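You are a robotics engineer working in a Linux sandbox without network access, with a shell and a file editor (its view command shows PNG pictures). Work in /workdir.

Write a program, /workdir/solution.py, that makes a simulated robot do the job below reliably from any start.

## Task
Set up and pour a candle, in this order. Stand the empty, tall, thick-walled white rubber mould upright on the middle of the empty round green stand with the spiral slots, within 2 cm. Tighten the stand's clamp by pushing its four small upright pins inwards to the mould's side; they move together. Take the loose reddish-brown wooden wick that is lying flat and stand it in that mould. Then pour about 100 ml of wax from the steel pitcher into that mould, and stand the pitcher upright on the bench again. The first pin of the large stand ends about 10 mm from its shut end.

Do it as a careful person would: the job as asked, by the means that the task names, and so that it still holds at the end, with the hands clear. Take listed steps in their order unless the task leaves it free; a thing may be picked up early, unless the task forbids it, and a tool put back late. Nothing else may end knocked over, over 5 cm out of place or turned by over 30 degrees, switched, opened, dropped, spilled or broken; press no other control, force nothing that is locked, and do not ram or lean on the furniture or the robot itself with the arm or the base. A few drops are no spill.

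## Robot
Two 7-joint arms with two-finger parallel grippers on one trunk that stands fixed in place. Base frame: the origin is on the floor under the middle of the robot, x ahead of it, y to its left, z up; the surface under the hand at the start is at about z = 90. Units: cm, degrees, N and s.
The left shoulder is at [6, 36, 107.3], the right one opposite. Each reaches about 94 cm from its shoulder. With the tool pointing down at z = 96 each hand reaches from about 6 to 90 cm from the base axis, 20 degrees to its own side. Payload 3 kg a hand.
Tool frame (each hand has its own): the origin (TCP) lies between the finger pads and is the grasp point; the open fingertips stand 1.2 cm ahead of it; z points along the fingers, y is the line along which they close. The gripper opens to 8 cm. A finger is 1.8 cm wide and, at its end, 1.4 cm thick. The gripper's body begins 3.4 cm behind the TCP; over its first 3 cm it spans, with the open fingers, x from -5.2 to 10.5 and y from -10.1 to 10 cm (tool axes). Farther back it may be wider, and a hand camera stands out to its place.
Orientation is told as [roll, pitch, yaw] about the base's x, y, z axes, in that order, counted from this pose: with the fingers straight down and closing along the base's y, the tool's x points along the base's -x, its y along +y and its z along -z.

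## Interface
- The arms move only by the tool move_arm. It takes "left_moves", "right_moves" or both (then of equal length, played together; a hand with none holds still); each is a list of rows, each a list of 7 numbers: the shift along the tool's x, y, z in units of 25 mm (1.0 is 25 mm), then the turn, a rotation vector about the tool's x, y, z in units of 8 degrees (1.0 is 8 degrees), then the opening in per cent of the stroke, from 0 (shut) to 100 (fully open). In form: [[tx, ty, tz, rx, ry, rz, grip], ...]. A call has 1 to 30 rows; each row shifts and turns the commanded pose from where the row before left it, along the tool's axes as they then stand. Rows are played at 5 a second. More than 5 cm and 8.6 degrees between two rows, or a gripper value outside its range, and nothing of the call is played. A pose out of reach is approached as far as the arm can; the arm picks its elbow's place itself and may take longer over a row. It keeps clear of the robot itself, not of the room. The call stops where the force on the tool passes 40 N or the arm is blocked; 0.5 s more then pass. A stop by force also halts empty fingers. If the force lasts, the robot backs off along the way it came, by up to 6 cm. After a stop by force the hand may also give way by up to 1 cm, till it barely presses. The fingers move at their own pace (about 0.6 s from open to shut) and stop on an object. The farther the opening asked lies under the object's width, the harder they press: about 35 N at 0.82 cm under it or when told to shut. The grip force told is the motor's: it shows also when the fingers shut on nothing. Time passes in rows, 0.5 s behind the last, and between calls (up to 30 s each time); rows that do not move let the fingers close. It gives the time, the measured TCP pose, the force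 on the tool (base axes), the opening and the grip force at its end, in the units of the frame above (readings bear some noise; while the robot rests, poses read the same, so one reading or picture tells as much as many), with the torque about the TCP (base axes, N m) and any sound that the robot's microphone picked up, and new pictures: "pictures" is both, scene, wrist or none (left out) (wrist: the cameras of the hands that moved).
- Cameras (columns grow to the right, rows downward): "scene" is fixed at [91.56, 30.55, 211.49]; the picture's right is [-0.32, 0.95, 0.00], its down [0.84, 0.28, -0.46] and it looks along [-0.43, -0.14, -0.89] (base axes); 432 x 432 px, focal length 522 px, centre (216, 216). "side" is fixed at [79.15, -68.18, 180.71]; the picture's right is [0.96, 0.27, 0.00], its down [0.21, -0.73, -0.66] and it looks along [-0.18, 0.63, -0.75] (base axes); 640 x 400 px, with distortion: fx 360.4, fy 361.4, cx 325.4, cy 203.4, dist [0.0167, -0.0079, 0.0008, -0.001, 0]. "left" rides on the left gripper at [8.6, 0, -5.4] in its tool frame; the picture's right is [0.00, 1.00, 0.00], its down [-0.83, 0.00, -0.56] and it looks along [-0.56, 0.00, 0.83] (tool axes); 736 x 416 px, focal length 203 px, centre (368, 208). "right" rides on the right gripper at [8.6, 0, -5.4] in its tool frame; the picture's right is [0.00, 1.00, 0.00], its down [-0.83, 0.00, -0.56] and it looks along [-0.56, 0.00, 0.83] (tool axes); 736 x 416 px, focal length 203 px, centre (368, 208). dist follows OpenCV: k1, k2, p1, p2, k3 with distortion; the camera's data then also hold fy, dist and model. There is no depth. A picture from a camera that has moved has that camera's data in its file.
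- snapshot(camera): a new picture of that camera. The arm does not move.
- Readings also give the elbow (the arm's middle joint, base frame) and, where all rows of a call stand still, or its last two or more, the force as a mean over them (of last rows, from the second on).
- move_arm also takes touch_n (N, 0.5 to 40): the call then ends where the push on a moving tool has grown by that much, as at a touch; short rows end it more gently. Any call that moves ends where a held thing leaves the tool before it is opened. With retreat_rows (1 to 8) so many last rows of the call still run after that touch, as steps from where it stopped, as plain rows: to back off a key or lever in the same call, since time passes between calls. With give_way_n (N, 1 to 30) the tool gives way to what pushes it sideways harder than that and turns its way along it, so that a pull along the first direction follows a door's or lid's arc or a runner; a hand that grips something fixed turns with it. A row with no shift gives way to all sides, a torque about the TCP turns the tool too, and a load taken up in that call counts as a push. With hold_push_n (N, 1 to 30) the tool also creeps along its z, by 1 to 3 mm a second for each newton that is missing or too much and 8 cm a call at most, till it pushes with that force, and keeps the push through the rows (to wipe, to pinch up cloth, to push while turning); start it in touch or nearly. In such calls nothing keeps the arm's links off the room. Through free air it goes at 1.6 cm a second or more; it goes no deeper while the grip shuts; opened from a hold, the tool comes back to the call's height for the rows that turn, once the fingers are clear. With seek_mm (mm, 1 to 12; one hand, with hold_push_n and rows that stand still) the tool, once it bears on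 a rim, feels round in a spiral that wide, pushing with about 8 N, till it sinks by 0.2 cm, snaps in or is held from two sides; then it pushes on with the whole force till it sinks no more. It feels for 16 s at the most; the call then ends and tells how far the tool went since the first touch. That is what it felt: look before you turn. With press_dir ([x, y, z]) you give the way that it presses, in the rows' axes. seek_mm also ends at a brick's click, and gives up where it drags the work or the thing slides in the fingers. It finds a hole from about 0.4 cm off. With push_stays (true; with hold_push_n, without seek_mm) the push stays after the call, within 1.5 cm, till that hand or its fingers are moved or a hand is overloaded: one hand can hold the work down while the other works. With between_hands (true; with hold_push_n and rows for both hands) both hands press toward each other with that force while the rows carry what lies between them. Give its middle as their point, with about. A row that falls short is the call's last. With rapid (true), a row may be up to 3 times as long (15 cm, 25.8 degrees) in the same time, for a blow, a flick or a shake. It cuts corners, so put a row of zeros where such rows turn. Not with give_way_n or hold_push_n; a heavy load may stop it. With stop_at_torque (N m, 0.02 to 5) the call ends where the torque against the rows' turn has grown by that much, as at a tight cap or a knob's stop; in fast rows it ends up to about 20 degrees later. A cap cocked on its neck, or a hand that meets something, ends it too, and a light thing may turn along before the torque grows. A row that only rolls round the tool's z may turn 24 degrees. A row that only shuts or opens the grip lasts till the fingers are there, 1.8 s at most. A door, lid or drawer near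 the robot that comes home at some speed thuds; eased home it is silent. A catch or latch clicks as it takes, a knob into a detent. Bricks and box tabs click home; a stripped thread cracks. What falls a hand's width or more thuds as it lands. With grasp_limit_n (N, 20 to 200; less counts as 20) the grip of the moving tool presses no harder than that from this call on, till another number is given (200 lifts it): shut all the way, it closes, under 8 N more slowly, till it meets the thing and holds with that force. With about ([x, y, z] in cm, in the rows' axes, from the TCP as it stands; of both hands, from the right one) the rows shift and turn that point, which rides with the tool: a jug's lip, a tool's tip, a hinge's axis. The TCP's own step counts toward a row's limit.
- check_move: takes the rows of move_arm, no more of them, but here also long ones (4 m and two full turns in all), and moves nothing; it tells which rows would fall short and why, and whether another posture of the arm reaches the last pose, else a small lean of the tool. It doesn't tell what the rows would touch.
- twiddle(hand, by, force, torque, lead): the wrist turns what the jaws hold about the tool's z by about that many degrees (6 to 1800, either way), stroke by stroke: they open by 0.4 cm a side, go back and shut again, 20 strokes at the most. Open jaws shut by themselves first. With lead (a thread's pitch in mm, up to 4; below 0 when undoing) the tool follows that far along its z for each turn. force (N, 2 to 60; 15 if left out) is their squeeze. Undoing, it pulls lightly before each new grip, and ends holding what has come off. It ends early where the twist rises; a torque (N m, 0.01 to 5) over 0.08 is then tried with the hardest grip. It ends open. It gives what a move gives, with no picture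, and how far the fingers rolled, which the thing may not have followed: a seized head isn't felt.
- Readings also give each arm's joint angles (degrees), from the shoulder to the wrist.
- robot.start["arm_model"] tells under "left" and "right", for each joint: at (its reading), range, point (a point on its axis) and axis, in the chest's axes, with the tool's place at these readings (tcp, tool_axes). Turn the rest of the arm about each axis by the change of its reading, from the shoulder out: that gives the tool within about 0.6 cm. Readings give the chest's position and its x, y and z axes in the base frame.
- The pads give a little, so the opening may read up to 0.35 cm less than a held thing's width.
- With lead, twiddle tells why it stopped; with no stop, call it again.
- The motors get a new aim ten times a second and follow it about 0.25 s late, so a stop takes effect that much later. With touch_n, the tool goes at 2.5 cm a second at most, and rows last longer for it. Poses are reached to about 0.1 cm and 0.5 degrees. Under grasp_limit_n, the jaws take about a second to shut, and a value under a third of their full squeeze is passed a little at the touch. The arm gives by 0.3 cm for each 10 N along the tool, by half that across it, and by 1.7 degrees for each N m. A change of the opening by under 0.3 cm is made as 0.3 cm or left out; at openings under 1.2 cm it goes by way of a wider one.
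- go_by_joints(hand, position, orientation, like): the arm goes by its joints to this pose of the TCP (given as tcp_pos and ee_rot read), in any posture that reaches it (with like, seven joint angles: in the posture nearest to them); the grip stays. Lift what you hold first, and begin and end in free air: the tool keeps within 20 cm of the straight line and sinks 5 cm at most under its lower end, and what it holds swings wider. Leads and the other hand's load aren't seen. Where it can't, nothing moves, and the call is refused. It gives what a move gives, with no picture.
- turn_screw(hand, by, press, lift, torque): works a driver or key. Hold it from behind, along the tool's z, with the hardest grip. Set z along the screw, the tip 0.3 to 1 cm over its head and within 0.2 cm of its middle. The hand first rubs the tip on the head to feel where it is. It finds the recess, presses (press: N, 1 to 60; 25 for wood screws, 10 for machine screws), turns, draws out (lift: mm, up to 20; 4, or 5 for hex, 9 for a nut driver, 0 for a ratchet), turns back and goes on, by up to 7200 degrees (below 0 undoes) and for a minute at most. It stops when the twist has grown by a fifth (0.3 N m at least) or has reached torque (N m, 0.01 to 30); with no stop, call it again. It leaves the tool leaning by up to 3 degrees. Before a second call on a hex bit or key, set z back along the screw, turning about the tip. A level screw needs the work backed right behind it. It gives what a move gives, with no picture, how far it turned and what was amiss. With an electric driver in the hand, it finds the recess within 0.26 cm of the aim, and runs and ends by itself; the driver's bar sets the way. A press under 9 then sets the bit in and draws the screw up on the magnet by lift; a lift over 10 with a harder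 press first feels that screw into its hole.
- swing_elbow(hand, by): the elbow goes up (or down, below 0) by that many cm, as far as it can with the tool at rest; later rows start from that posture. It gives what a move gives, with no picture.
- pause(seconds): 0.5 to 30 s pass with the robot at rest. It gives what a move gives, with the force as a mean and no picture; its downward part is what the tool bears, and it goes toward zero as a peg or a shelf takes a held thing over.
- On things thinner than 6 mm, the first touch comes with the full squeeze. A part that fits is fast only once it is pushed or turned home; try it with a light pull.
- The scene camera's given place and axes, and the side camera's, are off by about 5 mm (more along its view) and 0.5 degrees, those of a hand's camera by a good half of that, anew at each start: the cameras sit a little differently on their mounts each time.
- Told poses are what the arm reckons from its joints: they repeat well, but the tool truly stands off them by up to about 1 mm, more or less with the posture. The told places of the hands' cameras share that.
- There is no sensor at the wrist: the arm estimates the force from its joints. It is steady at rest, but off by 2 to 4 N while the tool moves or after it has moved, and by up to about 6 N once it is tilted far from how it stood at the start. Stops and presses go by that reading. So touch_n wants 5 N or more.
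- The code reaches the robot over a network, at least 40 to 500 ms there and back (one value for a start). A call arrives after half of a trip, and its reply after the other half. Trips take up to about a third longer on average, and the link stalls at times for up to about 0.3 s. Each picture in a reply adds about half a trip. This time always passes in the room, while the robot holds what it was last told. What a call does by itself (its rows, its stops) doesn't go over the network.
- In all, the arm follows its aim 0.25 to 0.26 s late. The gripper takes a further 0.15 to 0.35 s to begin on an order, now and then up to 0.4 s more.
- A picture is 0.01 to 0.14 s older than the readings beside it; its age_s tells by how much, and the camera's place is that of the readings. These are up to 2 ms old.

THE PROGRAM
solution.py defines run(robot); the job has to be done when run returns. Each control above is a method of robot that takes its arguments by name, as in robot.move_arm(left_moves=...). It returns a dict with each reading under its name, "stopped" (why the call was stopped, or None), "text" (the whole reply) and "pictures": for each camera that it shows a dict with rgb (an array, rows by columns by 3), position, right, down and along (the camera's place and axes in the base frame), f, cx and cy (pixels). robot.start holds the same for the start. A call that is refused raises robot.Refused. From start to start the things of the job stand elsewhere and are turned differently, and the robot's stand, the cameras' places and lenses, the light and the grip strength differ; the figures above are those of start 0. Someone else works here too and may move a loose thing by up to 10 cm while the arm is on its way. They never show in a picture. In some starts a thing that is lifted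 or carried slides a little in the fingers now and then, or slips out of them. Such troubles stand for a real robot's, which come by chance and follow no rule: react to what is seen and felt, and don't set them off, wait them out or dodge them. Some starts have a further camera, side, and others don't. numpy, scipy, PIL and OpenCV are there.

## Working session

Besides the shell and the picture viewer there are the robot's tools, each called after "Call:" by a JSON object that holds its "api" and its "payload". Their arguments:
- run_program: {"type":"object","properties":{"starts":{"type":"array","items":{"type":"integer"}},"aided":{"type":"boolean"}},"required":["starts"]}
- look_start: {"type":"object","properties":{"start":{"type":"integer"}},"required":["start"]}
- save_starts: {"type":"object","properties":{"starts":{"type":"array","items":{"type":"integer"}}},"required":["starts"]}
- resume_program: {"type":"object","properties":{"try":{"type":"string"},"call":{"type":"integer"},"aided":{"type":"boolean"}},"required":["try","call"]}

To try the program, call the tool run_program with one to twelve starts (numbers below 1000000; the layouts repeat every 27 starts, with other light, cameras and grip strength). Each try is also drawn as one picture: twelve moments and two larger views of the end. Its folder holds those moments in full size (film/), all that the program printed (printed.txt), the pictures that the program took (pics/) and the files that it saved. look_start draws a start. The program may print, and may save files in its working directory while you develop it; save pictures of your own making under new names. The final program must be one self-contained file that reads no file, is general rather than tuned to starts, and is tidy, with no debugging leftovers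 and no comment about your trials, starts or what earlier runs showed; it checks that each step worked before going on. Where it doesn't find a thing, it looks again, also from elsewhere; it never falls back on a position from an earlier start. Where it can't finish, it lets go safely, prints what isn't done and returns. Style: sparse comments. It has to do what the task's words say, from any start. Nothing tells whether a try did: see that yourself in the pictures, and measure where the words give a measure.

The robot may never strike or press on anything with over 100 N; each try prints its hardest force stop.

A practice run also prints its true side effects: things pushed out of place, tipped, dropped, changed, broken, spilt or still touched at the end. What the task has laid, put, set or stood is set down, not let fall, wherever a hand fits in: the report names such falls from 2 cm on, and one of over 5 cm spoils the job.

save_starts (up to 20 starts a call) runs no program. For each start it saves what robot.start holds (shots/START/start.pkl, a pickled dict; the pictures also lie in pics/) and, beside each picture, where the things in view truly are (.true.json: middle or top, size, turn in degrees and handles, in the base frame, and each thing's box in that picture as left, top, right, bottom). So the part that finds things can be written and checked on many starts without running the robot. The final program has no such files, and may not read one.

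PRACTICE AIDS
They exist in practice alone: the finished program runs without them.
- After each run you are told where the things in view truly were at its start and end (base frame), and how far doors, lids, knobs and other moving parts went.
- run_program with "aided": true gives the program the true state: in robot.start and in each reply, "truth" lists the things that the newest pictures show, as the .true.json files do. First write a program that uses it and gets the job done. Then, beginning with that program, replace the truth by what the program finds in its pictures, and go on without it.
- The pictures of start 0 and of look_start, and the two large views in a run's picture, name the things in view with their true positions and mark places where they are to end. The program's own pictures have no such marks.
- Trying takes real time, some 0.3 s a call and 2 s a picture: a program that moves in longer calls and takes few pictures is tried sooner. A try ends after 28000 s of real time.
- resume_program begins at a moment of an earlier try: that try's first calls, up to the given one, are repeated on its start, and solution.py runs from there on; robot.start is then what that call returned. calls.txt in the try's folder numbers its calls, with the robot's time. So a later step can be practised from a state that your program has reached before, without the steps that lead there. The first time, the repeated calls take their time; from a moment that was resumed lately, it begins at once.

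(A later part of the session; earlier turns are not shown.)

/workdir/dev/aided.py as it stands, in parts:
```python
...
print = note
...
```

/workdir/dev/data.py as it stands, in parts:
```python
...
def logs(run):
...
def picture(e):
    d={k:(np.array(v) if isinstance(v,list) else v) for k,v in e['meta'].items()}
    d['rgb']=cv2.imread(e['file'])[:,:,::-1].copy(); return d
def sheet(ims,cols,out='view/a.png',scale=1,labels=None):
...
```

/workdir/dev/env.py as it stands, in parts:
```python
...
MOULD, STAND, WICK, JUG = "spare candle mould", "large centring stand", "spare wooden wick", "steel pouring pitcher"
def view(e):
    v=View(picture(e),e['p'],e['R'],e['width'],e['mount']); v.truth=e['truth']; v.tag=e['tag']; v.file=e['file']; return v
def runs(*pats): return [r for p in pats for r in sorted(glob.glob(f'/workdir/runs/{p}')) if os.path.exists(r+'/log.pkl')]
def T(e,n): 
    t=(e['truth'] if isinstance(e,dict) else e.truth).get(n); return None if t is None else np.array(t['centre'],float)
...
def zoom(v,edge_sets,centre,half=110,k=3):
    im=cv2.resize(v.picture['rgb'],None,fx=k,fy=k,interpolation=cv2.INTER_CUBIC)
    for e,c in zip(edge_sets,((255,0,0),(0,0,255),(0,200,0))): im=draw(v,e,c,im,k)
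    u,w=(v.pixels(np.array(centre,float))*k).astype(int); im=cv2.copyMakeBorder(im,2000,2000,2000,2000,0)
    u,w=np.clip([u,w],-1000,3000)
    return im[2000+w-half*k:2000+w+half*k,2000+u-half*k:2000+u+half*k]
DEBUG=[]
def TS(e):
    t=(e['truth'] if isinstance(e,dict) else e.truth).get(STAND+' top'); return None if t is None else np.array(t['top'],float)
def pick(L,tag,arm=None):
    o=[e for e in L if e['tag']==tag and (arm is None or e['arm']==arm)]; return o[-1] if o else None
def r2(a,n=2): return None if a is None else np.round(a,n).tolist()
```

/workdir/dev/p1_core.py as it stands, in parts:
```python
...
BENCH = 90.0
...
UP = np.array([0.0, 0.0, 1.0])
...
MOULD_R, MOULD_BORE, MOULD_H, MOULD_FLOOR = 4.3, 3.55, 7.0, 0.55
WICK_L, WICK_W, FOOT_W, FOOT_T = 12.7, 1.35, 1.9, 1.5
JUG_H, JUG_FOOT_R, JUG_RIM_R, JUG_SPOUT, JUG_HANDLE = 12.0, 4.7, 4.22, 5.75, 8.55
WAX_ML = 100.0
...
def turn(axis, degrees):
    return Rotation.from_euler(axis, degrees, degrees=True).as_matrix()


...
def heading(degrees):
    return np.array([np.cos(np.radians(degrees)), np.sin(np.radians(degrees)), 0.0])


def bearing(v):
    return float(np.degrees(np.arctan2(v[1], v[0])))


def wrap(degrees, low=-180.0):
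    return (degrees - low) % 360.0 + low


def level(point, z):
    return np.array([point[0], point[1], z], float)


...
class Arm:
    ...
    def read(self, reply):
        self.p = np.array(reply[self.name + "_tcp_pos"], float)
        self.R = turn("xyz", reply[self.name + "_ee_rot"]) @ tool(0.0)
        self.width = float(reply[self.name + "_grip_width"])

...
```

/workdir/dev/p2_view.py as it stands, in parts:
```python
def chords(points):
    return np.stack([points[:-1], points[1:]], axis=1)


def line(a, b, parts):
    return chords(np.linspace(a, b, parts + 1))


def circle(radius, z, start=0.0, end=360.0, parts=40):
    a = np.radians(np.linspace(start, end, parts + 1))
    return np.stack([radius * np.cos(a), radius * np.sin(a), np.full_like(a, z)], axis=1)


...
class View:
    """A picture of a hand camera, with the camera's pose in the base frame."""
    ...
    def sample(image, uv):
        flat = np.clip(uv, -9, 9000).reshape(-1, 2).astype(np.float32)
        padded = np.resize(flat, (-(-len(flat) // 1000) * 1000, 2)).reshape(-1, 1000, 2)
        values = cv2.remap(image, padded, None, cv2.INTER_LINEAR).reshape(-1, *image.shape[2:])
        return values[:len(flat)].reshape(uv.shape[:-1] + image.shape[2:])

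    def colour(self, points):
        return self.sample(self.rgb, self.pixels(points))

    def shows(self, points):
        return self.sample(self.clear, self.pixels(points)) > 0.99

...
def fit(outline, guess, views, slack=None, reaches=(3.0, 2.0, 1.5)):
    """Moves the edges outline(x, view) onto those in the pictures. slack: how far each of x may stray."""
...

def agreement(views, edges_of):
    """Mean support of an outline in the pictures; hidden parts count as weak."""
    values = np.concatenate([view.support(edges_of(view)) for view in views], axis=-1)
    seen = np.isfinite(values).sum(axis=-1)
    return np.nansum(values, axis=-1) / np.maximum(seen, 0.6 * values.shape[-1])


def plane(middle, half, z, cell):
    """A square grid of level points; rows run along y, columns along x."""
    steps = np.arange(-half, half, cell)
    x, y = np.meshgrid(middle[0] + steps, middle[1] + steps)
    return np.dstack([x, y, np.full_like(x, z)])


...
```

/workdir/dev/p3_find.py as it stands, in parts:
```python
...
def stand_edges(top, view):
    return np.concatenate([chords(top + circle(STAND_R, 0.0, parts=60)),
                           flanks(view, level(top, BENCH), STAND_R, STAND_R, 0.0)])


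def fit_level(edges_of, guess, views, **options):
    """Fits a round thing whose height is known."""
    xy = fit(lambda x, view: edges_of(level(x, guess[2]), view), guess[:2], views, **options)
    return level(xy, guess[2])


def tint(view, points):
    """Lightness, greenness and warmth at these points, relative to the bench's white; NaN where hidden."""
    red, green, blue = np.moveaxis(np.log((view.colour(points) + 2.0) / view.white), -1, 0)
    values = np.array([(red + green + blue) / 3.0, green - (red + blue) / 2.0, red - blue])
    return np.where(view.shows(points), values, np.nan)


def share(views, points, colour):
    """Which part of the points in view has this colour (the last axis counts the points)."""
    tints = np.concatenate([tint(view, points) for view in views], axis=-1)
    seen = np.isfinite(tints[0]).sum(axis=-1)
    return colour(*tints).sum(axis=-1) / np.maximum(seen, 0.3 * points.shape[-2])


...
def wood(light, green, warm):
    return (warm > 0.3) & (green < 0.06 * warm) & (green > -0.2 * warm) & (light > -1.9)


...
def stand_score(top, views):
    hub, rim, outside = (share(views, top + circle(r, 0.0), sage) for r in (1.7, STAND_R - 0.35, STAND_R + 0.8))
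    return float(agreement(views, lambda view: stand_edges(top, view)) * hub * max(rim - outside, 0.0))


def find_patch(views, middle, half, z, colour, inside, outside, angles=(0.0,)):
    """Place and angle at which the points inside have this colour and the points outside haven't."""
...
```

View /workdir/view/a.png

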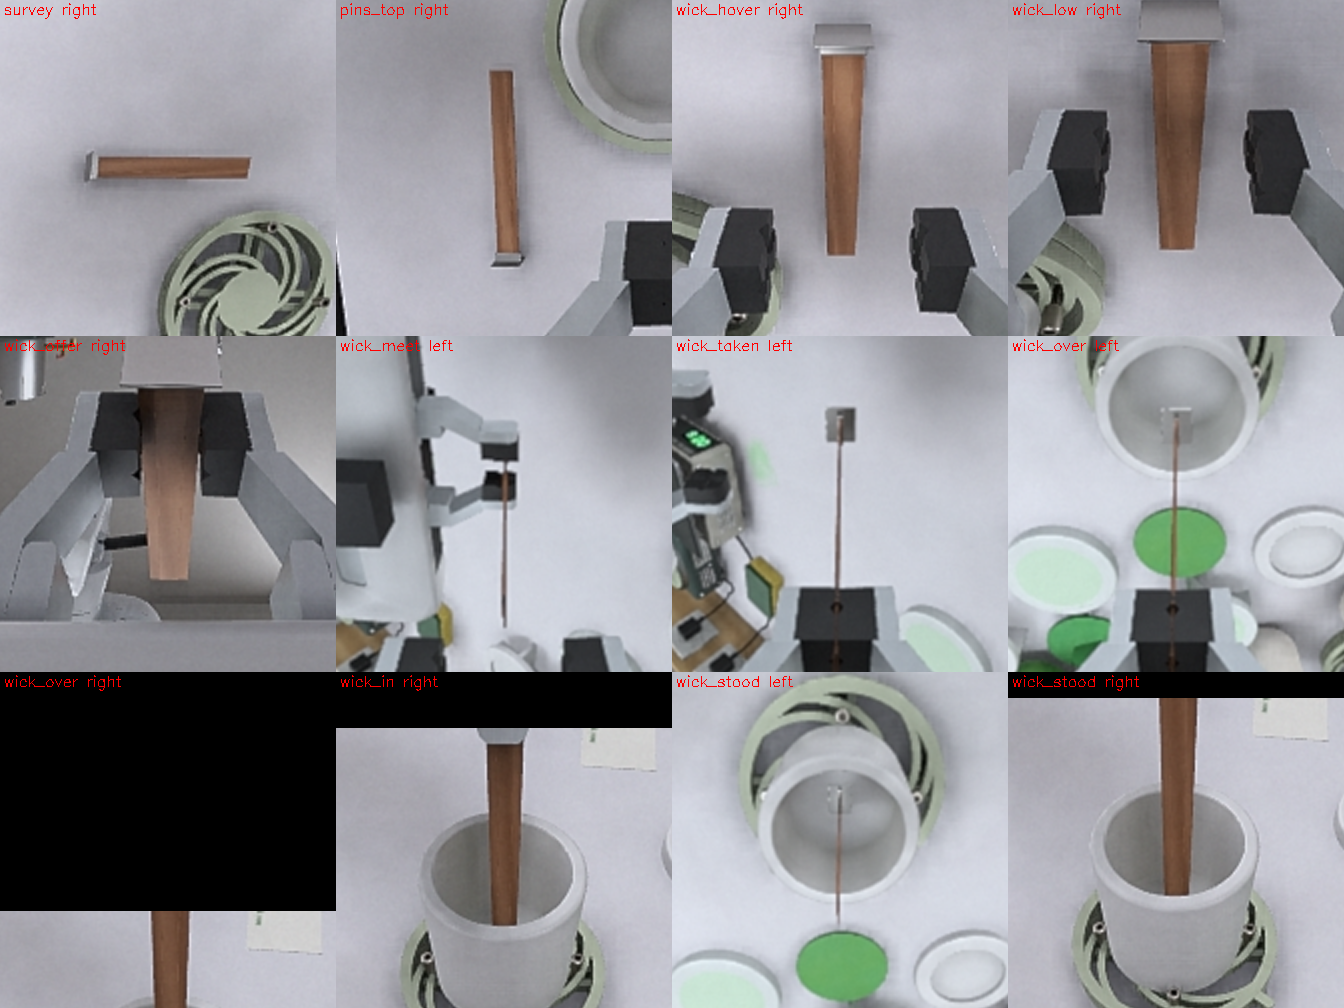

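```bash
cd /workdir; cat > /tmp/t5.py <<'E'
exec(open('/workdir/dev/env.py').read())
acc=[];side=[]
for r in runs('018*','017*4','015*'):
    L=logs(r)
    for e in L:
        if e['arm']=='left' and e['tag'] in('parked','survey','jug_hover','jug_set') and JUG in e['truth']:
            v=view(e); t=e['truth'][JUG]; f=level(np.array(t['centre'])+1.3*heading(t['yaw']),90)
            g=plane([0,0],9.5,12,0.03)@turn('z',t['yaw']).T+f
            if v.shows(g[100:-100,100:-100]).mean()>0.85: acc.append(np.where(v.shows(g)[...,None],v.colour(g)/v.white*200,np.nan))
            if e['tag']=='jug_hover':
                g=plane([0,6],9.5,0,0.03)[::-1][...,[0,2,1]]@turn('z',t['yaw']).T+f; side.append(np.where(v.shows(g)[...,None],v.colour(g)/v.white*200,np.nan))
im=np.nan_to_num(np.nanmedian(acc,0)); s=np.nan_to_num(np.nanmedian(side,0)); print(len(acc),len(side))
for q in (im,s):
    for k in range(-9,10):
        i=int((k+9.5)/0.03); q[i,::6]=(255,0,0); q[::6,i]=(255,0,0)
sheet([im,s],2)
w=np.log(np.nanmedian(acc,0)[...,2]).astype(np.float32); rr=np.arange(3.5,6.5,0.02); o=[]
for a in (0,3,6,9,12,16,20,25,30,40,50,60,75,90,120,150,170):
    q=[]
    for sg in(1,-1):
        uv=(np.outer(rr,heading(a*sg)[:2])+9.5)/0.03; p=View.sample(w,uv); q.append(rr[3+np.nanargmax(p[6:]-p[:-6])])
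    o.append((a,*r2(q)))
print(o)
E
python3 /tmp/t5.py 2>&1 | grep -v -i warn
```

```text
38 10
[(0, 5.62, 5.62), (3, 5.46, 5.64), (6, 5.38, 5.68), (9, 5.28, 5.52), (12, 5.36, 5.32), (16, 4.98, 5.1), (20, 4.7, 4.82), (25, 4.5, 4.54), (30, 4.24, 4.3), (40, 4.04, 4.14), (50, 4.04, 4.12), (60, 4.02, 4.1), (75, 4.08, 4.12), (90, 4.02, 4.1), (120, 4.14, 4.06), (150, 4.2, 4.12), (170, 4.26, 4.22)]
```

View /workdir/view/a.png

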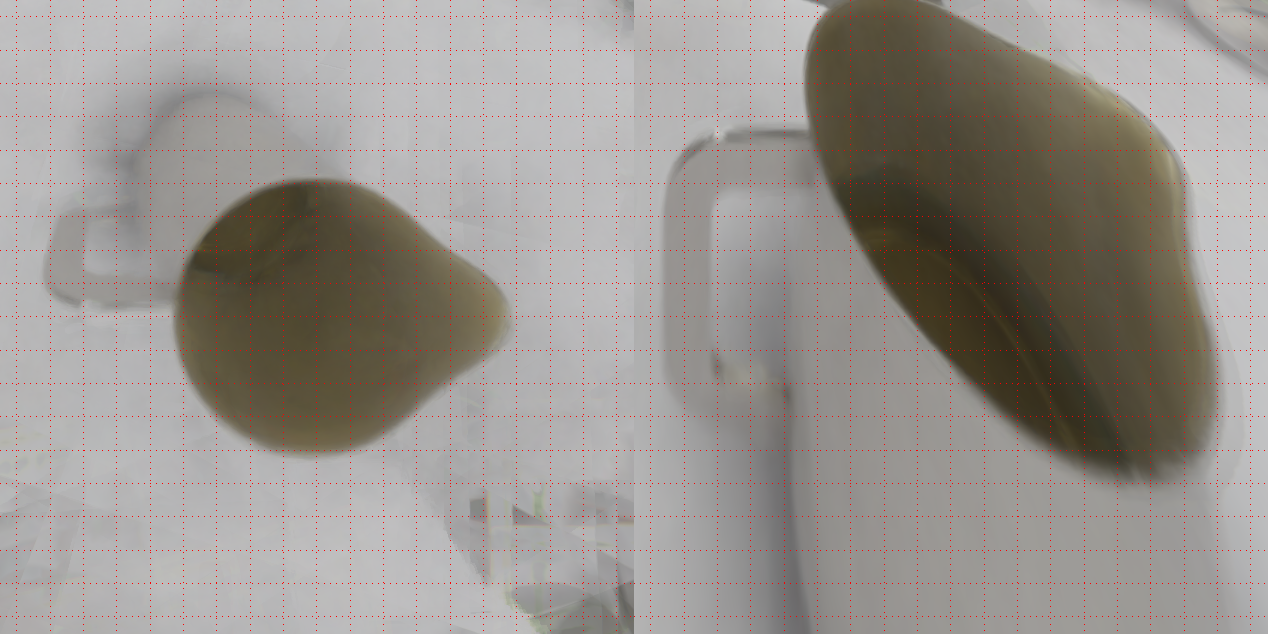

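```bash
cd /workdir; python3 - <<'E'
s=open('/workdir/dev/p1_core.py').read()
s=s.replace("JUG_H, JUG_FOOT_R, JUG_RIM_R, JUG_SPOUT, JUG_HANDLE = 12.0, 4.7, 4.22, 5.75, 8.55","JUG_H, JUG_FOOT_R, JUG_RIM_R, JUG_SPOUT, JUG_HANDLE = 12.0, 4.7, 4.14, 5.85, 8.4")
open('/workdir/dev/p1_core.py','w').write(s)
s=open('/workdir/dev/p2_view.py').read()
s=s.replace('''def agreement(''','''def climb(score, guess, spread, rounds=7, tries=300):
    """Random search with a shrinking spread; score takes rows of parameters."""
    rng = np.random.default_rng(0)
    best = np.array(guess, float)
    for i in range(rounds):
        trials = best + rng.normal(size=(tries, len(best))) * spread * 0.62 ** i
        trials[0] = best
        scores = score(trials)
        best = trials[scores.argmax()]
    return best, float(scores.max())


def agreement(''')
open('/workdir/dev/p2_view.py','w').write(s)
E
cat >> dev/p3_find.py <<'E'


def wick_axes(angles):
    """Rows of heading, rise and roll to axes: along the wick from its foot, across its face, and its normal."""
    return Rotation.from_euler("ZYX", angles * [1, -1, 1], degrees=True).as_matrix()


def redness(view, points):
    _, green, warm = tint(view, points)
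    return warm / 2.0 - green


def wick_scores(views, middles, axes):
    """How well wicks at these poses match: a reddish ridge that ends where it should, and a foot plate."""
    along, across = axes[:, None, :, 0], axes[:, None, :, 1]
    spots = middles[:, None] + along * (np.r_[0.2, np.linspace(1.1, WICK_L - 0.25, 18), WICK_L + 0.3] - WICK_L / 2.0)[:, None]
    corners = np.array([(-WICK_L / 2.0, y * FOOT_W / 2.0, z * FOOT_T / 2.0) for y, z in ((-1, -1), (1, -1), (1, 1), (-1, 1), (-1, -1))])
    plates = middles[:, None, None] + np.einsum("nij,ekj->neki", axes, chords(corners))
    ridges, ends = [], []
    for view in views:
        side = np.cross(along, spots - view.at)
        side /= np.linalg.norm(side, axis=2, keepdims=True)
        half = WICK_W / 2.0 * np.abs(np.sum(across * side, axis=2, keepdims=True))
        margin = 0.1 + 2.5 * np.linalg.norm(spots - view.at, axis=2, keepdims=True) / view.picture["f"]
        inner = [redness(view, spots + k * 0.7 * half * side) for k in (-1, 1)]
        outer = [redness(view, spots + k * (half + margin) * side) for k in (-1, 1)]
        ridge = np.tanh((np.minimum(*inner) - np.maximum(np.fmax(*outer), -0.1)) / 0.15)
        ridge = np.where(np.isnan(ridge), np.tanh(np.minimum(*inner) / 0.25), ridge)
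        ridges.append(ridge[:, 1:-1])
        ends.append(np.nan_to_num(np.maximum(ridge[:, [1, -2]], 0.0) - np.maximum(ridge[:, [0, -1]], 0.0)).mean(axis=1))
    ridges = np.concatenate(ridges, axis=1)
    body = np.nansum(ridges, axis=1) / np.maximum(np.isfinite(ridges).sum(axis=1), 0.7 * ridges.shape[1])
    return 0.75 * body + 0.12 * np.mean(ends, axis=0) + 0.13 * agreement(views, lambda view: plates)


def find_wick(views, middle, half, flat):
    """Middle and axes of the loose wick, lying flat on the bench or else in any pose; or None."""
    heights = [WICK_LYING] if flat else np.arange(BENCH + 0.3, BENCH + 15.0, 0.3)
    cloud = np.concatenate([plane(middle, half, z, 0.3).reshape(-1, 3) for z in heights])
    cloud = cloud[sum(wood(*tint(view, cloud)) for view in views) >= (1 if flat else 2)]
    if len(cloud) < 8:
        return None
    rng = np.random.default_rng(0)
    a, b = cloud[rng.integers(len(cloud), size=(2, 60000))]
    pairs = np.flatnonzero(np.abs(np.linalg.norm(b - a, axis=1) - 7.0) < 4.5)[:5000]
    if not len(pairs):
        return None
    along = (b - a)[pairs] / np.linalg.norm((b - a)[pairs], axis=1, keepdims=True)
    trials = np.c_[(a + b)[pairs] / 2.0 + along * rng.normal(0.0, 2.0, (len(pairs), 1)),
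                   np.degrees(np.arctan2(along[:, 1], along[:, 0])),
                   np.full(len(pairs), WICK_SLOPE) if flat else np.degrees(np.arcsin(along[:, 2])),
                   rng.uniform(-90.0, 90.0, len(pairs)) * (not flat)]

    def score(x):
        return wick_scores(views, x[:, :3], wick_axes(x[:, 3:]))

    spread = np.array([0.6, 0.6, 0.0, 4.0, 0.0, 0.0] if flat else [0.6, 0.6, 0.6, 4.0, 4.0, 30.0])
    x, _ = climb(score, trials[score(trials).argmax()], spread)
    other = np.r_[x[:3], x[3] + 180.0, WICK_SLOPE if flat else -x[4], -x[5]]
    other[:3] += 0.7 * wick_axes(x[3:])[:, 0]
    results = [climb(score, guess, spread * 0.6) for guess in (x, other)]
    DEBUG.append([round(r[1], 2) for r in results])
    x, best = max(results, key=lambda result: result[1])
    return (x[:3], wick_axes(x[3:])) if best > (0.5 if flat else 0.3) else None


def wick_in_hand(views, arm, middle, axes):
    """Middle and axes of a wick that may have slid or swung between the pads from this pose in the tool frame."""
    def poses(x):
        swing = arm.R @ Rotation.from_euler("yz", x[:, 3:], degrees=True).as_matrix()
        return arm.p + np.einsum("nij,nj->ni", swing, middle + x[:, :3]), swing @ axes

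    x, best = climb(lambda x: wick_scores(views, *poses(x)), np.zeros(5), np.array([0.5, 0.05, 0.5, 8.0, 0.7]), tries=700)
    DEBUG.append((r2(x), round(best, 2)))
    return tuple(part[0] for part in poses(x[None])) if best > 0.3 else None


def mouth(grow=0.0):
    """The pitcher's rim in its own frame: x towards the spout, z up from the middle of its foot."""
    angles = np.linspace(-180.0, 180.0, 73)
    radii = JUG_RIM_R + grow + (JUG_SPOUT - JUG_RIM_R) * np.exp(-(angles / 20.0) ** 2)
    return circle(1.0, 0.0, -180.0, 180.0, 72) * radii[:, None] + JUG_H * UP


def jug_scores(views, feet, axes):
    def placed(points):
        return feet[:, None] + np.einsum("nij,pj->npi", axes, points)

    rim = placed(mouth())
    colour = share(views, placed(mouth(-0.45)), olive) - share(views, placed(mouth(0.45)), olive)
    return 0.5 * colour + 0.5 * agreement(views, lambda view: np.stack([rim[:, :-1], rim[:, 1:]], axis=2))


def find_jug(views, middle, half):
    """Centre of the foot of the upright pitcher and the bearing of its spout, or None."""
    inside, outside = (np.concatenate([mouth(g) for g in grows]) - JUG_H * UP for grows in ((-0.4, -2.0), (0.5,)))
    spot, angle = find_patch(views, middle, half, BENCH + JUG_H, olive, inside, outside, np.arange(0.0, 360.0, 12.0))
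    x = fit(lambda x, view: chords(level(x, BENCH) + mouth() @ turn("z", x[2]).T), [*spot[:2], angle], views,
            slack=[3.0, 3.0, 30.0], reaches=(6.0, 3.0, 2.0, 1.5))
    foot = level(x, BENCH)
    score = jug_scores(views, foot[None], turn("z", x[2])[None])[0]
    DEBUG.append(round(score, 2))
    return (foot, wrap(x[2])) if score > 0.55 else None
E
sed -i 's/^WICK_L, WICK_W, FOOT_W, FOOT_T = 12.7, 1.35, 1.9, 1.5/WICK_L, WICK_W, FOOT_W, FOOT_T = 12.7, 1.35, 1.9, 1.5\nWICK_LYING, WICK_SLOPE = BENCH + 0.42, -3.0/' dev/p1_core.py
cat > /tmp/t6.py <<'E'
exec(open('/workdir/dev/env.py').read())
class A: pass
def hand(v): a=A(); a.p,a.R=v.p,v.R; return a
for r in runs('018*','017*4','015*'):
    L=logs(r); o=[r[-7:]]
    W=[T(e,WICK) for e in L if T(e,WICK) is not None][0]; S=[TS(e) for e in L if TS(e) is not None][0]
    for tags,half in ((('survey',),30),(('pins_after',),16),(('wick_hover',),14),(('wick_low',),10)):
        vs=[view(e) for e in L if e['tag'] in tags][:2]
        if not vs: continue
        DEBUG.clear(); t=time.time(); w=find_wick(vs,S if half>14 else W,half,True)
        o+=[tags[0][-5:],*( [r2((w[0]-W)[:2],1),round(bearing(w[1][:,0]))] if w else [None]),*DEBUG]
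    print(*o,round(time.time()-t,1))
for r in runs('018*','017*4','015*'):
    L=logs(r); o=[r[-7:]]
    for tag,half in (('survey',30),('parked',22),('jug_hover',14),('jug_near',8),('jug_set',10)):
        e=pick(L,tag,'left')
        if e is None or JUG not in e['truth']: continue
        t=e['truth'][JUG]; f=level(np.array(t['centre'])+1.2*heading(t['yaw']),90)
        DEBUG.clear(); t0=time.time(); j=find_jug([view(e)],f+[2,2,0],half)
        o+=[tag[-5:],*([r2(turn('z',-t['yaw'])@(j[0]-f),1)[:2],round(wrap(j[1]-t['yaw']))] if j else [None]),*DEBUG]
    print(*o,round(time.time()-t0,1))
E
python3 /tmp/t6.py
```

```text
start10 urvey [0.1, -0.1] 90 [0.89, 0.76] after [0.0, -0.1] 90 [0.91, 0.84] hover [0.0, -0.1] 90 [0.93, 0.73] k_low [-0.0, -0.0] 90 [0.9, 0.68] 0.1
start11 urvey [-0.1, 0.0] 90 [0.9, 0.79] after [0.1, -0.1] 90 [0.88, 0.85] hover [-0.0, -0.2] 90 [0.93, 0.69] k_low [0.0, -0.2] 90 [0.91, 0.67] 0.1
_start3 urvey [-0.0, -0.1] 90 [0.92, 0.78] after [0.0, -0.0] 90 [0.9, 0.85] hover [0.0, -0.1] 89 [0.93, 0.72] k_low [0.0, -0.1] 90 [0.91, 0.67] 0.1
_start5 urvey [-0.0, -0.1] 90 [0.83, 0.72] 0.2
_start6 urvey [-0.1, -0.0] 90 [0.89, 0.77] after [-0.0, -0.1] 89 [0.91, 0.85] hover [0.0, -0.1] 90 [0.92, 0.73] k_low [0.0, -0.1] 90 [0.93, 0.68] 0.1
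_start7 urvey [-0.1, -0.1] 90 [0.91, 0.78] after [-0.0, 0.0] 90 [0.91, 0.84] hover [-0.0, -0.1] 90 [0.92, 0.74] k_low [0.0, -0.1] 90 [0.91, 0.67] 0.1
_start8 urvey [-0.1, -0.1] 90 [0.89, 0.77] after [0.0, -0.0] 91 [0.9, 0.85] hover [0.0, -0.1] 90 [0.93, 0.73] k_low [0.0, -0.1] 89 [0.9, 0.7] 0.1
_start9 urvey [0.1, -0.2] 90 [0.9, 0.76] after [0.1, -0.2] 90 [0.91, 0.83] hover [0.0, -0.2] 90 [0.92, 0.74] k_low [0.0, -0.3] 90 [0.89, 0.7] 0.1
_start4 urvey [0.1, -0.1] 91 [0.54, 0.53] after [-0.1, -0.1] 90 [0.89, 0.84] hover [-0.0, -0.2] 90 [0.93, 0.71] k_low [-0.1, -0.1] 90 [0.91, 0.67] 0.1
_start2 urvey [-0.1, 0.0] 90 [0.85, 0.75] after [0.1, 0.0] 89 [0.9, 0.82] hover [0.1, -0.2] 90 [0.92, 0.72] k_low [0.1, -0.1] 90 [0.88, 0.67] 0.1
_start3 urvey [-0.0, -0.1] 90 [0.87, 0.77] after [0.0, 0.0] 90 [0.91, 0.84] hover [-0.0, -0.1] 90 [0.92, 0.72] k_low [0.1, -0.1] 90 [0.91, 0.68] 0.1
start10 urvey [0.0, 0.0] -1 0.92 arked [-0.1, -0.1] 2 0.94 hover [-0.0, -0.0] -2 0.9 _near [-0.0, 0.0] -7 0.86 g_set [-0.0, -0.1] 4 0.92 0.1
start11 urvey [-0.1, -0.3] 1 0.9 arked [-0.1, -0.1] -2 0.92 hover [-0.1, -0.1] -1 0.88 _near [-0.1, -0.2] 0 0.91 g_set [0.0, -0.1] 0 0.92 0.1
_start3 urvey [-0.0, -0.0] -1 0.94 arked [0.0, -0.1] -2 0.91 hover [-0.0, 0.1] 0 0.92 _near [-0.1, 0.0] -2 0.89 g_set [-0.0, -0.0] 0 0.95 0.1
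_start5 urvey [0.1, -0.0] -2 0.91 arked [-0.0, 0.0] -2 0.91 0.1
_start6 urvey [-0.0, 0.2] 1 0.94 arked [0.1, 0.2] -2 0.9 hover [-0.0, -0.1] 1 0.92 _near [-0.0, 0.1] 0 0.88 g_set [-0.0, -0.1] -1 0.93 0.1
_start7 urvey [0.0, -0.0] 1 0.93 arked [0.0, -0.0] 1 0.93 hover [0.1, -0.0] -1 0.84 _near [0.1, 0.0] 0 0.85 g_set [-0.1, 0.1] -1 0.95 0.1
_start8 urvey [-0.0, 0.1] 0 0.91 arked [-0.1, 0.1] 1 0.92 hover [0.0, -0.0] -2 0.88 _near [0.0, 0.1] -1 0.88 0.1
_start9 urvey [-0.1, 0.0] 0 0.94 arked [-0.1, 0.0] 2 0.94 hover [0.1, -0.1] -1 0.89 _near [0.0, -0.1] -1 0.9 g_set [-0.0, -0.1] 3 0.94 0.1
_start4 urvey [0.3, -0.1] -2 0.91 arked [0.2, 0.1] -2 0.93 hover [0.0, -0.0] -2 0.89 _near [0.0, 0.1] -2 0.91 g_set [-0.1, -0.0] 0 0.94 0.1
_start2 urvey [-0.1, -0.0] -2 0.89 hover [0.0, -0.0] -1 0.9 _near [0.0, -0.0] -1 0.86 g_set [-0.1, -0.0] 4 0.91 0.1
_start3 urvey [-0.0, -0.1] -1 0.94 hover [-0.0, 0.1] 0 0.92 _near [-0.1, 0.0] 3 0.88 0.1
```

```bash
cd /workdir; cat > /tmp/t7.py <<'E'
exec(open('/workdir/dev/env.py').read())
data=[]
for r in runs('018*','017*4','015*'):
    for e in logs(r):
        if e['arm']=='left' and e['tag'] in('parked','survey','jug_hover','jug_set','jug_near') and JUG in e['truth']:
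            t=e['truth'][JUG]; data.append((view(e),np.array(t['centre']),t['yaw']))
ang=np.linspace(-180,180,73)
def shape(x):
    b=np.exp(-np.abs(ang/x[3])**x[6]); c=circle(1,0,-180,180,72)*(x[1]+(x[2]-x[1])*b)[:,None]; c[:,2]=x[5]-x[4]*b; c[:,0]+=x[0]; return c
tab={id(v):(c,y) for v,c,y in data}
x=fit(lambda x,v: chords(level(tab[id(v)][0],90)+shape(x)@turn('z',tab[id(v)][1]).T),[1.2,4.14,5.85,20,0,12,2],[d[0] for d in data],slack=[1,1,1,10,1,1,1],reaches=(4,3,2,2)); print(r2(x))
L=logs('runs/017_start4'); S=[TS(e) for e in L if TS(e) is not None][0]
for e in L[:8]:
    v=view(e); DEBUG.clear(); s=fit_level(stand_edges,S,[v],reaches=(6,3,2)); print(e['tag'],e['arm'],r2(s-S),round(stand_score(s,[v]),2),r2(e['mount'][:3]),r2(np.degrees(e['mount'][3:])),e['age'],r2(e['p']))
E
python3 /tmp/t7.py
```

```text
[1.19, 4.16, 5.96, 21.17, -0.01, 11.99, 1.92]
start left [0.34, -0.33, 0.0] 0.17 [0.0, 0.0, 0.0] [0.0, 0.0, 0.0] 0.032 [58.28, 30.55, 124.42]
start right [-0.08, -0.29, 0.0] 0.64 [0.0, 0.0, 0.0] [0.0, 0.0, 0.0] 0.039 [47.5, -19.53, 122.05]
survey right [0.06, 0.58, 0.0] 0.12 [0.02, -0.08, -0.26] [-0.02, -0.11, -0.04] 0.044 [57.0, -17.95, 117.96]
survey left [0.61, -0.33, 0.0] 0.2 [-0.26, 0.15, 0.21] [-0.01, -0.09, -0.07] 0.032 [52.99, 24.06, 120.06]
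parked left [0.42, -0.27, 0.0] 0.16 [-0.26, 0.15, 0.21] [-0.01, -0.09, -0.07] 0.016 [48.02, 42.04, 119.95]
stand_top right [-0.07, -0.06, 0.0] 0.54 [0.02, -0.08, -0.26] [-0.02, -0.11, -0.04] 0.044 [55.43, 10.09, 103.53]
mould_hover right [-0.05, -0.13, 0.0] 0.48 [0.02, -0.08, -0.26] [-0.02, -0.11, -0.04] 0.039 [55.93, -15.02, 102.53]
mould_low right [-0.11, -0.22, 0.0] 0.0 [0.02, -0.08, -0.26] [-0.02, -0.11, -0.04] 0.043 [56.03, -14.98, 95.49]
```

```bash
cd /workdir; cat > /tmp/t8.py <<'E'
exec(open('/workdir/dev/env.py').read())
L=logs('runs/017_start4'); S=[TS(e) for e in L if TS(e) is not None][0];W=[T(e,WICK) for e in L if T(e,WICK) is not None][0]
ims=[]
for e in L[2:5]:
    v=view(e); s=fit_level(stand_edges,S,[v]); print(e['file'][-22:],r2(s-S),round(stand_score(s,[v]),2), [round(float(share([v],S+circle(r,0),sage)),2) for r in (1.7,6.5,7.65)],v.white)
    ims.append(zoom(v,[stand_edges(S,v)[::2],line(W-[0,6.35,-.3],W+[0,6.35,-.3],8)[::2]],S+[-4,-3,0],half=75,k=3))
sheet(ims,3)
E
python3 /tmp/t8.py
```

```text
rt4/pics/005_right.png [0.23, -0.32, 0.0] 0.66 [1.0, 0.71, 0.2] [230.62839 224.57117 226.05632]
art4/pics/006_left.png [-0.18, 0.11, 0.0] 0.63 [1.0, 1.0, 0.02] [215.24538 202.4734  198.49014]
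art4/pics/009_left.png [-0.3, 0.27, 0.0] 0.55 [1.0, 0.71, 0.24] [195.51985 183.93204 180.89029]
```

View /workdir/view/a.png

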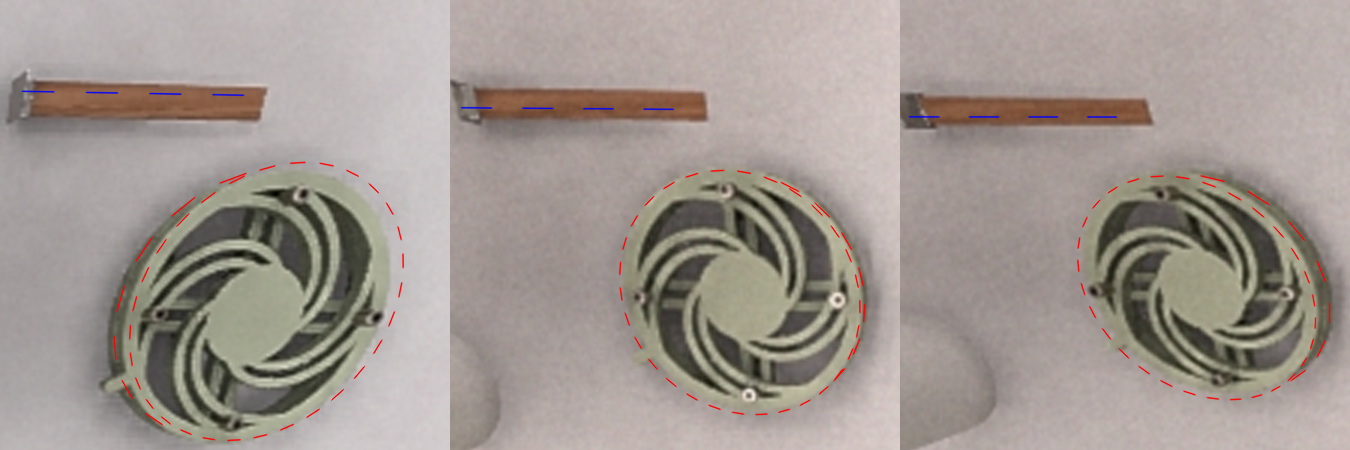

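```bash
cd /workdir; ls; ls dev runs; cat dev/p1_core.py
```

```text
dev
pics
runs
shots
solution.py
start0
view
dev:
aided.py
base.py
common.py
crop.py
data.py
env.py
exp.py
ik.py
log.py
mont.py
p1_core.py
p2_view.py
p3_find.py
padfit.py

runs:
003_start0
004_start0
005_start0
006_start0
007_start0
008_start0
009_start0
010_start0
011_start0
012_start0
013_start0
014_start1
014_start2
014_start3
015_start2
015_start3
016_start2
017_start3
017_start4
017_start5
017_start6
017_start7
017_start8
018_start10
018_start11
018_start3
018_start5
018_start6
018_start7
018_start8
018_start9
"""Set up and pour a candle: mould on the stand, clamp, wick, wax. Units: cm and degrees."""
import copy

import cv2
import numpy as np
from scipy.optimize import least_squares
from scipy.spatial.transform import Rotation

BENCH = 90.0
TRAVEL = 110.0
UP = np.array([0.0, 0.0, 1.0])

STAND_R, STAND_TOP, PIN_R, PIN_TOP = 6.85, BENCH + 1.5, 0.45, BENCH + 2.4
MOULD_R, MOULD_BORE, MOULD_H, MOULD_FLOOR = 4.3, 3.55, 7.0, 0.55
WICK_L, WICK_W, FOOT_W, FOOT_T = 12.7, 1.35, 1.9, 1.5
WICK_LYING, WICK_SLOPE = BENCH + 0.42, -3.0
JUG_H, JUG_FOOT_R, JUG_RIM_R, JUG_SPOUT, JUG_HANDLE = 12.0, 4.7, 4.14, 5.85, 8.4
WAX_ML = 100.0

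CAMERA_AT = np.array([8.6, 0.0, -5.4])
CAMERA_AXES = np.array([[0.0, 1.0, 0.0], [-0.827, 0.0, -0.5622], [-0.5622, 0.0, 0.827]]).T
HAND_BOXES = np.array([[[-3.5, -10.2, -11.0], [3.5, 10.2, -3.4]],
                       [[-5.2, -3.0, -9.0], [10.5, 3.0, -3.4]],
                       [[-5.5, -5.5, -26.0], [5.5, 5.5, -9.0]]])


class Trouble(Exception):
    """One attempt at a step went wrong; the step may be tried again."""


class Unfinished(Exception):
    """The job can't go on."""


def turn(axis, degrees):
    return Rotation.from_euler(axis, degrees, degrees=True).as_matrix()


def tool(yaw, lean=0.0):
    """Fingers down at this yaw; a positive lean brings the camera over the fingertips."""
    return turn("z", yaw) @ turn("y", lean) @ np.diag([-1.0, 1.0, -1.0])


def heading(degrees):
    return np.array([np.cos(np.radians(degrees)), np.sin(np.radians(degrees)), 0.0])


def bearing(v):
    return float(np.degrees(np.arctan2(v[1], v[0])))


def wrap(degrees, low=-180.0):
    return (degrees - low) % 360.0 + low


def level(point, z):
    return np.array([point[0], point[1], z], float)


def apart(a, b):
    return float(np.hypot(a[0] - b[0], a[1] - b[1]))


def angle_between(A, B):
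    return float(np.degrees(Rotation.from_matrix(A.T @ B).magnitude()))


def hand_clearance(p, R, obstacles):
    """Least distance from the hand's body at this pose to a cloud of points."""
    if not len(obstacles):
        return np.inf
    local = ((obstacles - p) @ R)[:, None]
    outside = np.maximum(np.maximum(HAND_BOXES[:, 0] - local, local - HAND_BOXES[:, 1]), 0.0)
    return float(np.linalg.norm(outside, axis=2).min())


class Arm:
    def __init__(self, robot, name):
        self.robot, self.name = robot, name
        self.least_yaw = -250.0 if name == "left" else -100.0
        self.read(robot.start)
        self.aim = (self.p, self.R)
        self.grip = float(np.clip(self.width / 8.0 * 100.0, 0.0, 100.0))
        self.mount = np.zeros(6)

    def read(self, reply):
        self.p = np.array(reply[self.name + "_tcp_pos"], float)
        self.R = turn("xyz", reply[self.name + "_ee_rot"]) @ tool(0.0)
        self.width = float(reply[self.name + "_grip_width"])

    def yaw(self):
        return wrap(bearing(self.R[:, 1]) - 90.0, self.least_yaw)

    def rows(self, way, step, spin):
        p, R = self.aim
        rows = []
        for q, Q in way:
            swing = Rotation.from_matrix(R.T @ Q).as_rotvec()
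            n = int(np.ceil(max(np.linalg.norm(q - p) / step, np.degrees(np.linalg.norm(swing)) / spin, 1.0)))
            for _ in range(n):
                rows.append([*(R.T @ (q - p) / n / 2.5), *(np.degrees(swing) / n / 8.0), self.grip])
                R = R @ Rotation.from_rotvec(swing / n).as_matrix()
            p = q
        return np.array(rows).tolist()

    def reaches(self, way):
        rows = self.rows(way, 40.0, 60.0)
        return "fall short" not in self.robot.check_move(**{self.name + "_moves": rows[:30]})["text"]

    def follow(self, way, step=3.5, spin=8.0, touch=None, **options):
        """Moves through the poses. Returns True if a touch, where one is allowed, ended the move."""
        rows = self.rows(way, step, spin)
        if touch:
            options["touch_n"] = touch
        stopped = None
        while rows and not stopped:
            reply = self.robot.move_arm(**{self.name + "_moves": rows[:30]}, **options)
            rows, stopped = rows[30:], reply["stopped"]
            self.read(reply)
        p, R = way[-1]
        if stopped or np.linalg.norm(self.p - p) > 0.6 or angle_between(self.R, R) > 2.5:
            self.aim = (self.p, self.R)
            if stopped and touch:
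                return True
            raise Trouble(f"the {self.name} arm stopped short ({stopped or 'out of reach'})")
        # Rows count from the commanded pose, so a part of the tracking error is fed back into it.
        drift = Rotation.from_matrix(R.T @ self.R).as_rotvec()
        self.aim = (p + 0.3 * (self.p - p), R @ Rotation.from_rotvec(0.3 * drift).as_matrix())
        return False

    def go(self, p, R=None, **options):
        return self.follow([(p, self.aim[1] if R is None else R)], **options)

    def route(self, p, yaw, lean=0.0):
        """Poses that lead up to the travel height, across, and down to the given pose."""
        yaw = wrap(yaw, self.least_yaw)
        if apart(p, self.p) < 3.0 and angle_between(self.R, tool(yaw, lean)) < 12.0:
            return [(p, tool(yaw, lean))]
        start, end = level(self.p, max(self.p[2], TRAVEL)), level(p, max(p[2], TRAVEL))
        way = [(start, self.aim[1])]
        first = self.yaw()
        parts = int(np.ceil(abs(yaw - first) / 60.0))
        for i in range(1, parts):
            way.append((start + (end - start) * i / parts, tool(first + (yaw - first) * i / parts)))
        return way + [(end, tool(yaw, lean)), (p, tool(yaw, lean))]

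    def travel(self, p, yaw, lean=0.0, opening=None):
        if opening is not None:
            self.grip = opening / 8.0 * 100.0
        self.follow(self.route(p, yaw, lean))

    def jaws(self, opening, force=200):
        self.grip = opening / 8.0 * 100.0
        for _ in range(3):
            before = self.width
            row = [0.0] * 6 + [self.grip]
            self.read(self.robot.move_arm(**{self.name + "_moves": [row]}, grasp_limit_n=force))
            if abs(self.width - before) < 0.05 or abs(self.width - opening) < 0.2:
                break
        return self.width

    def look(self):
        return View(self.robot.snapshot(camera=self.name)["pictures"][self.name], self.p, self.R, self.width, self.mount)
```

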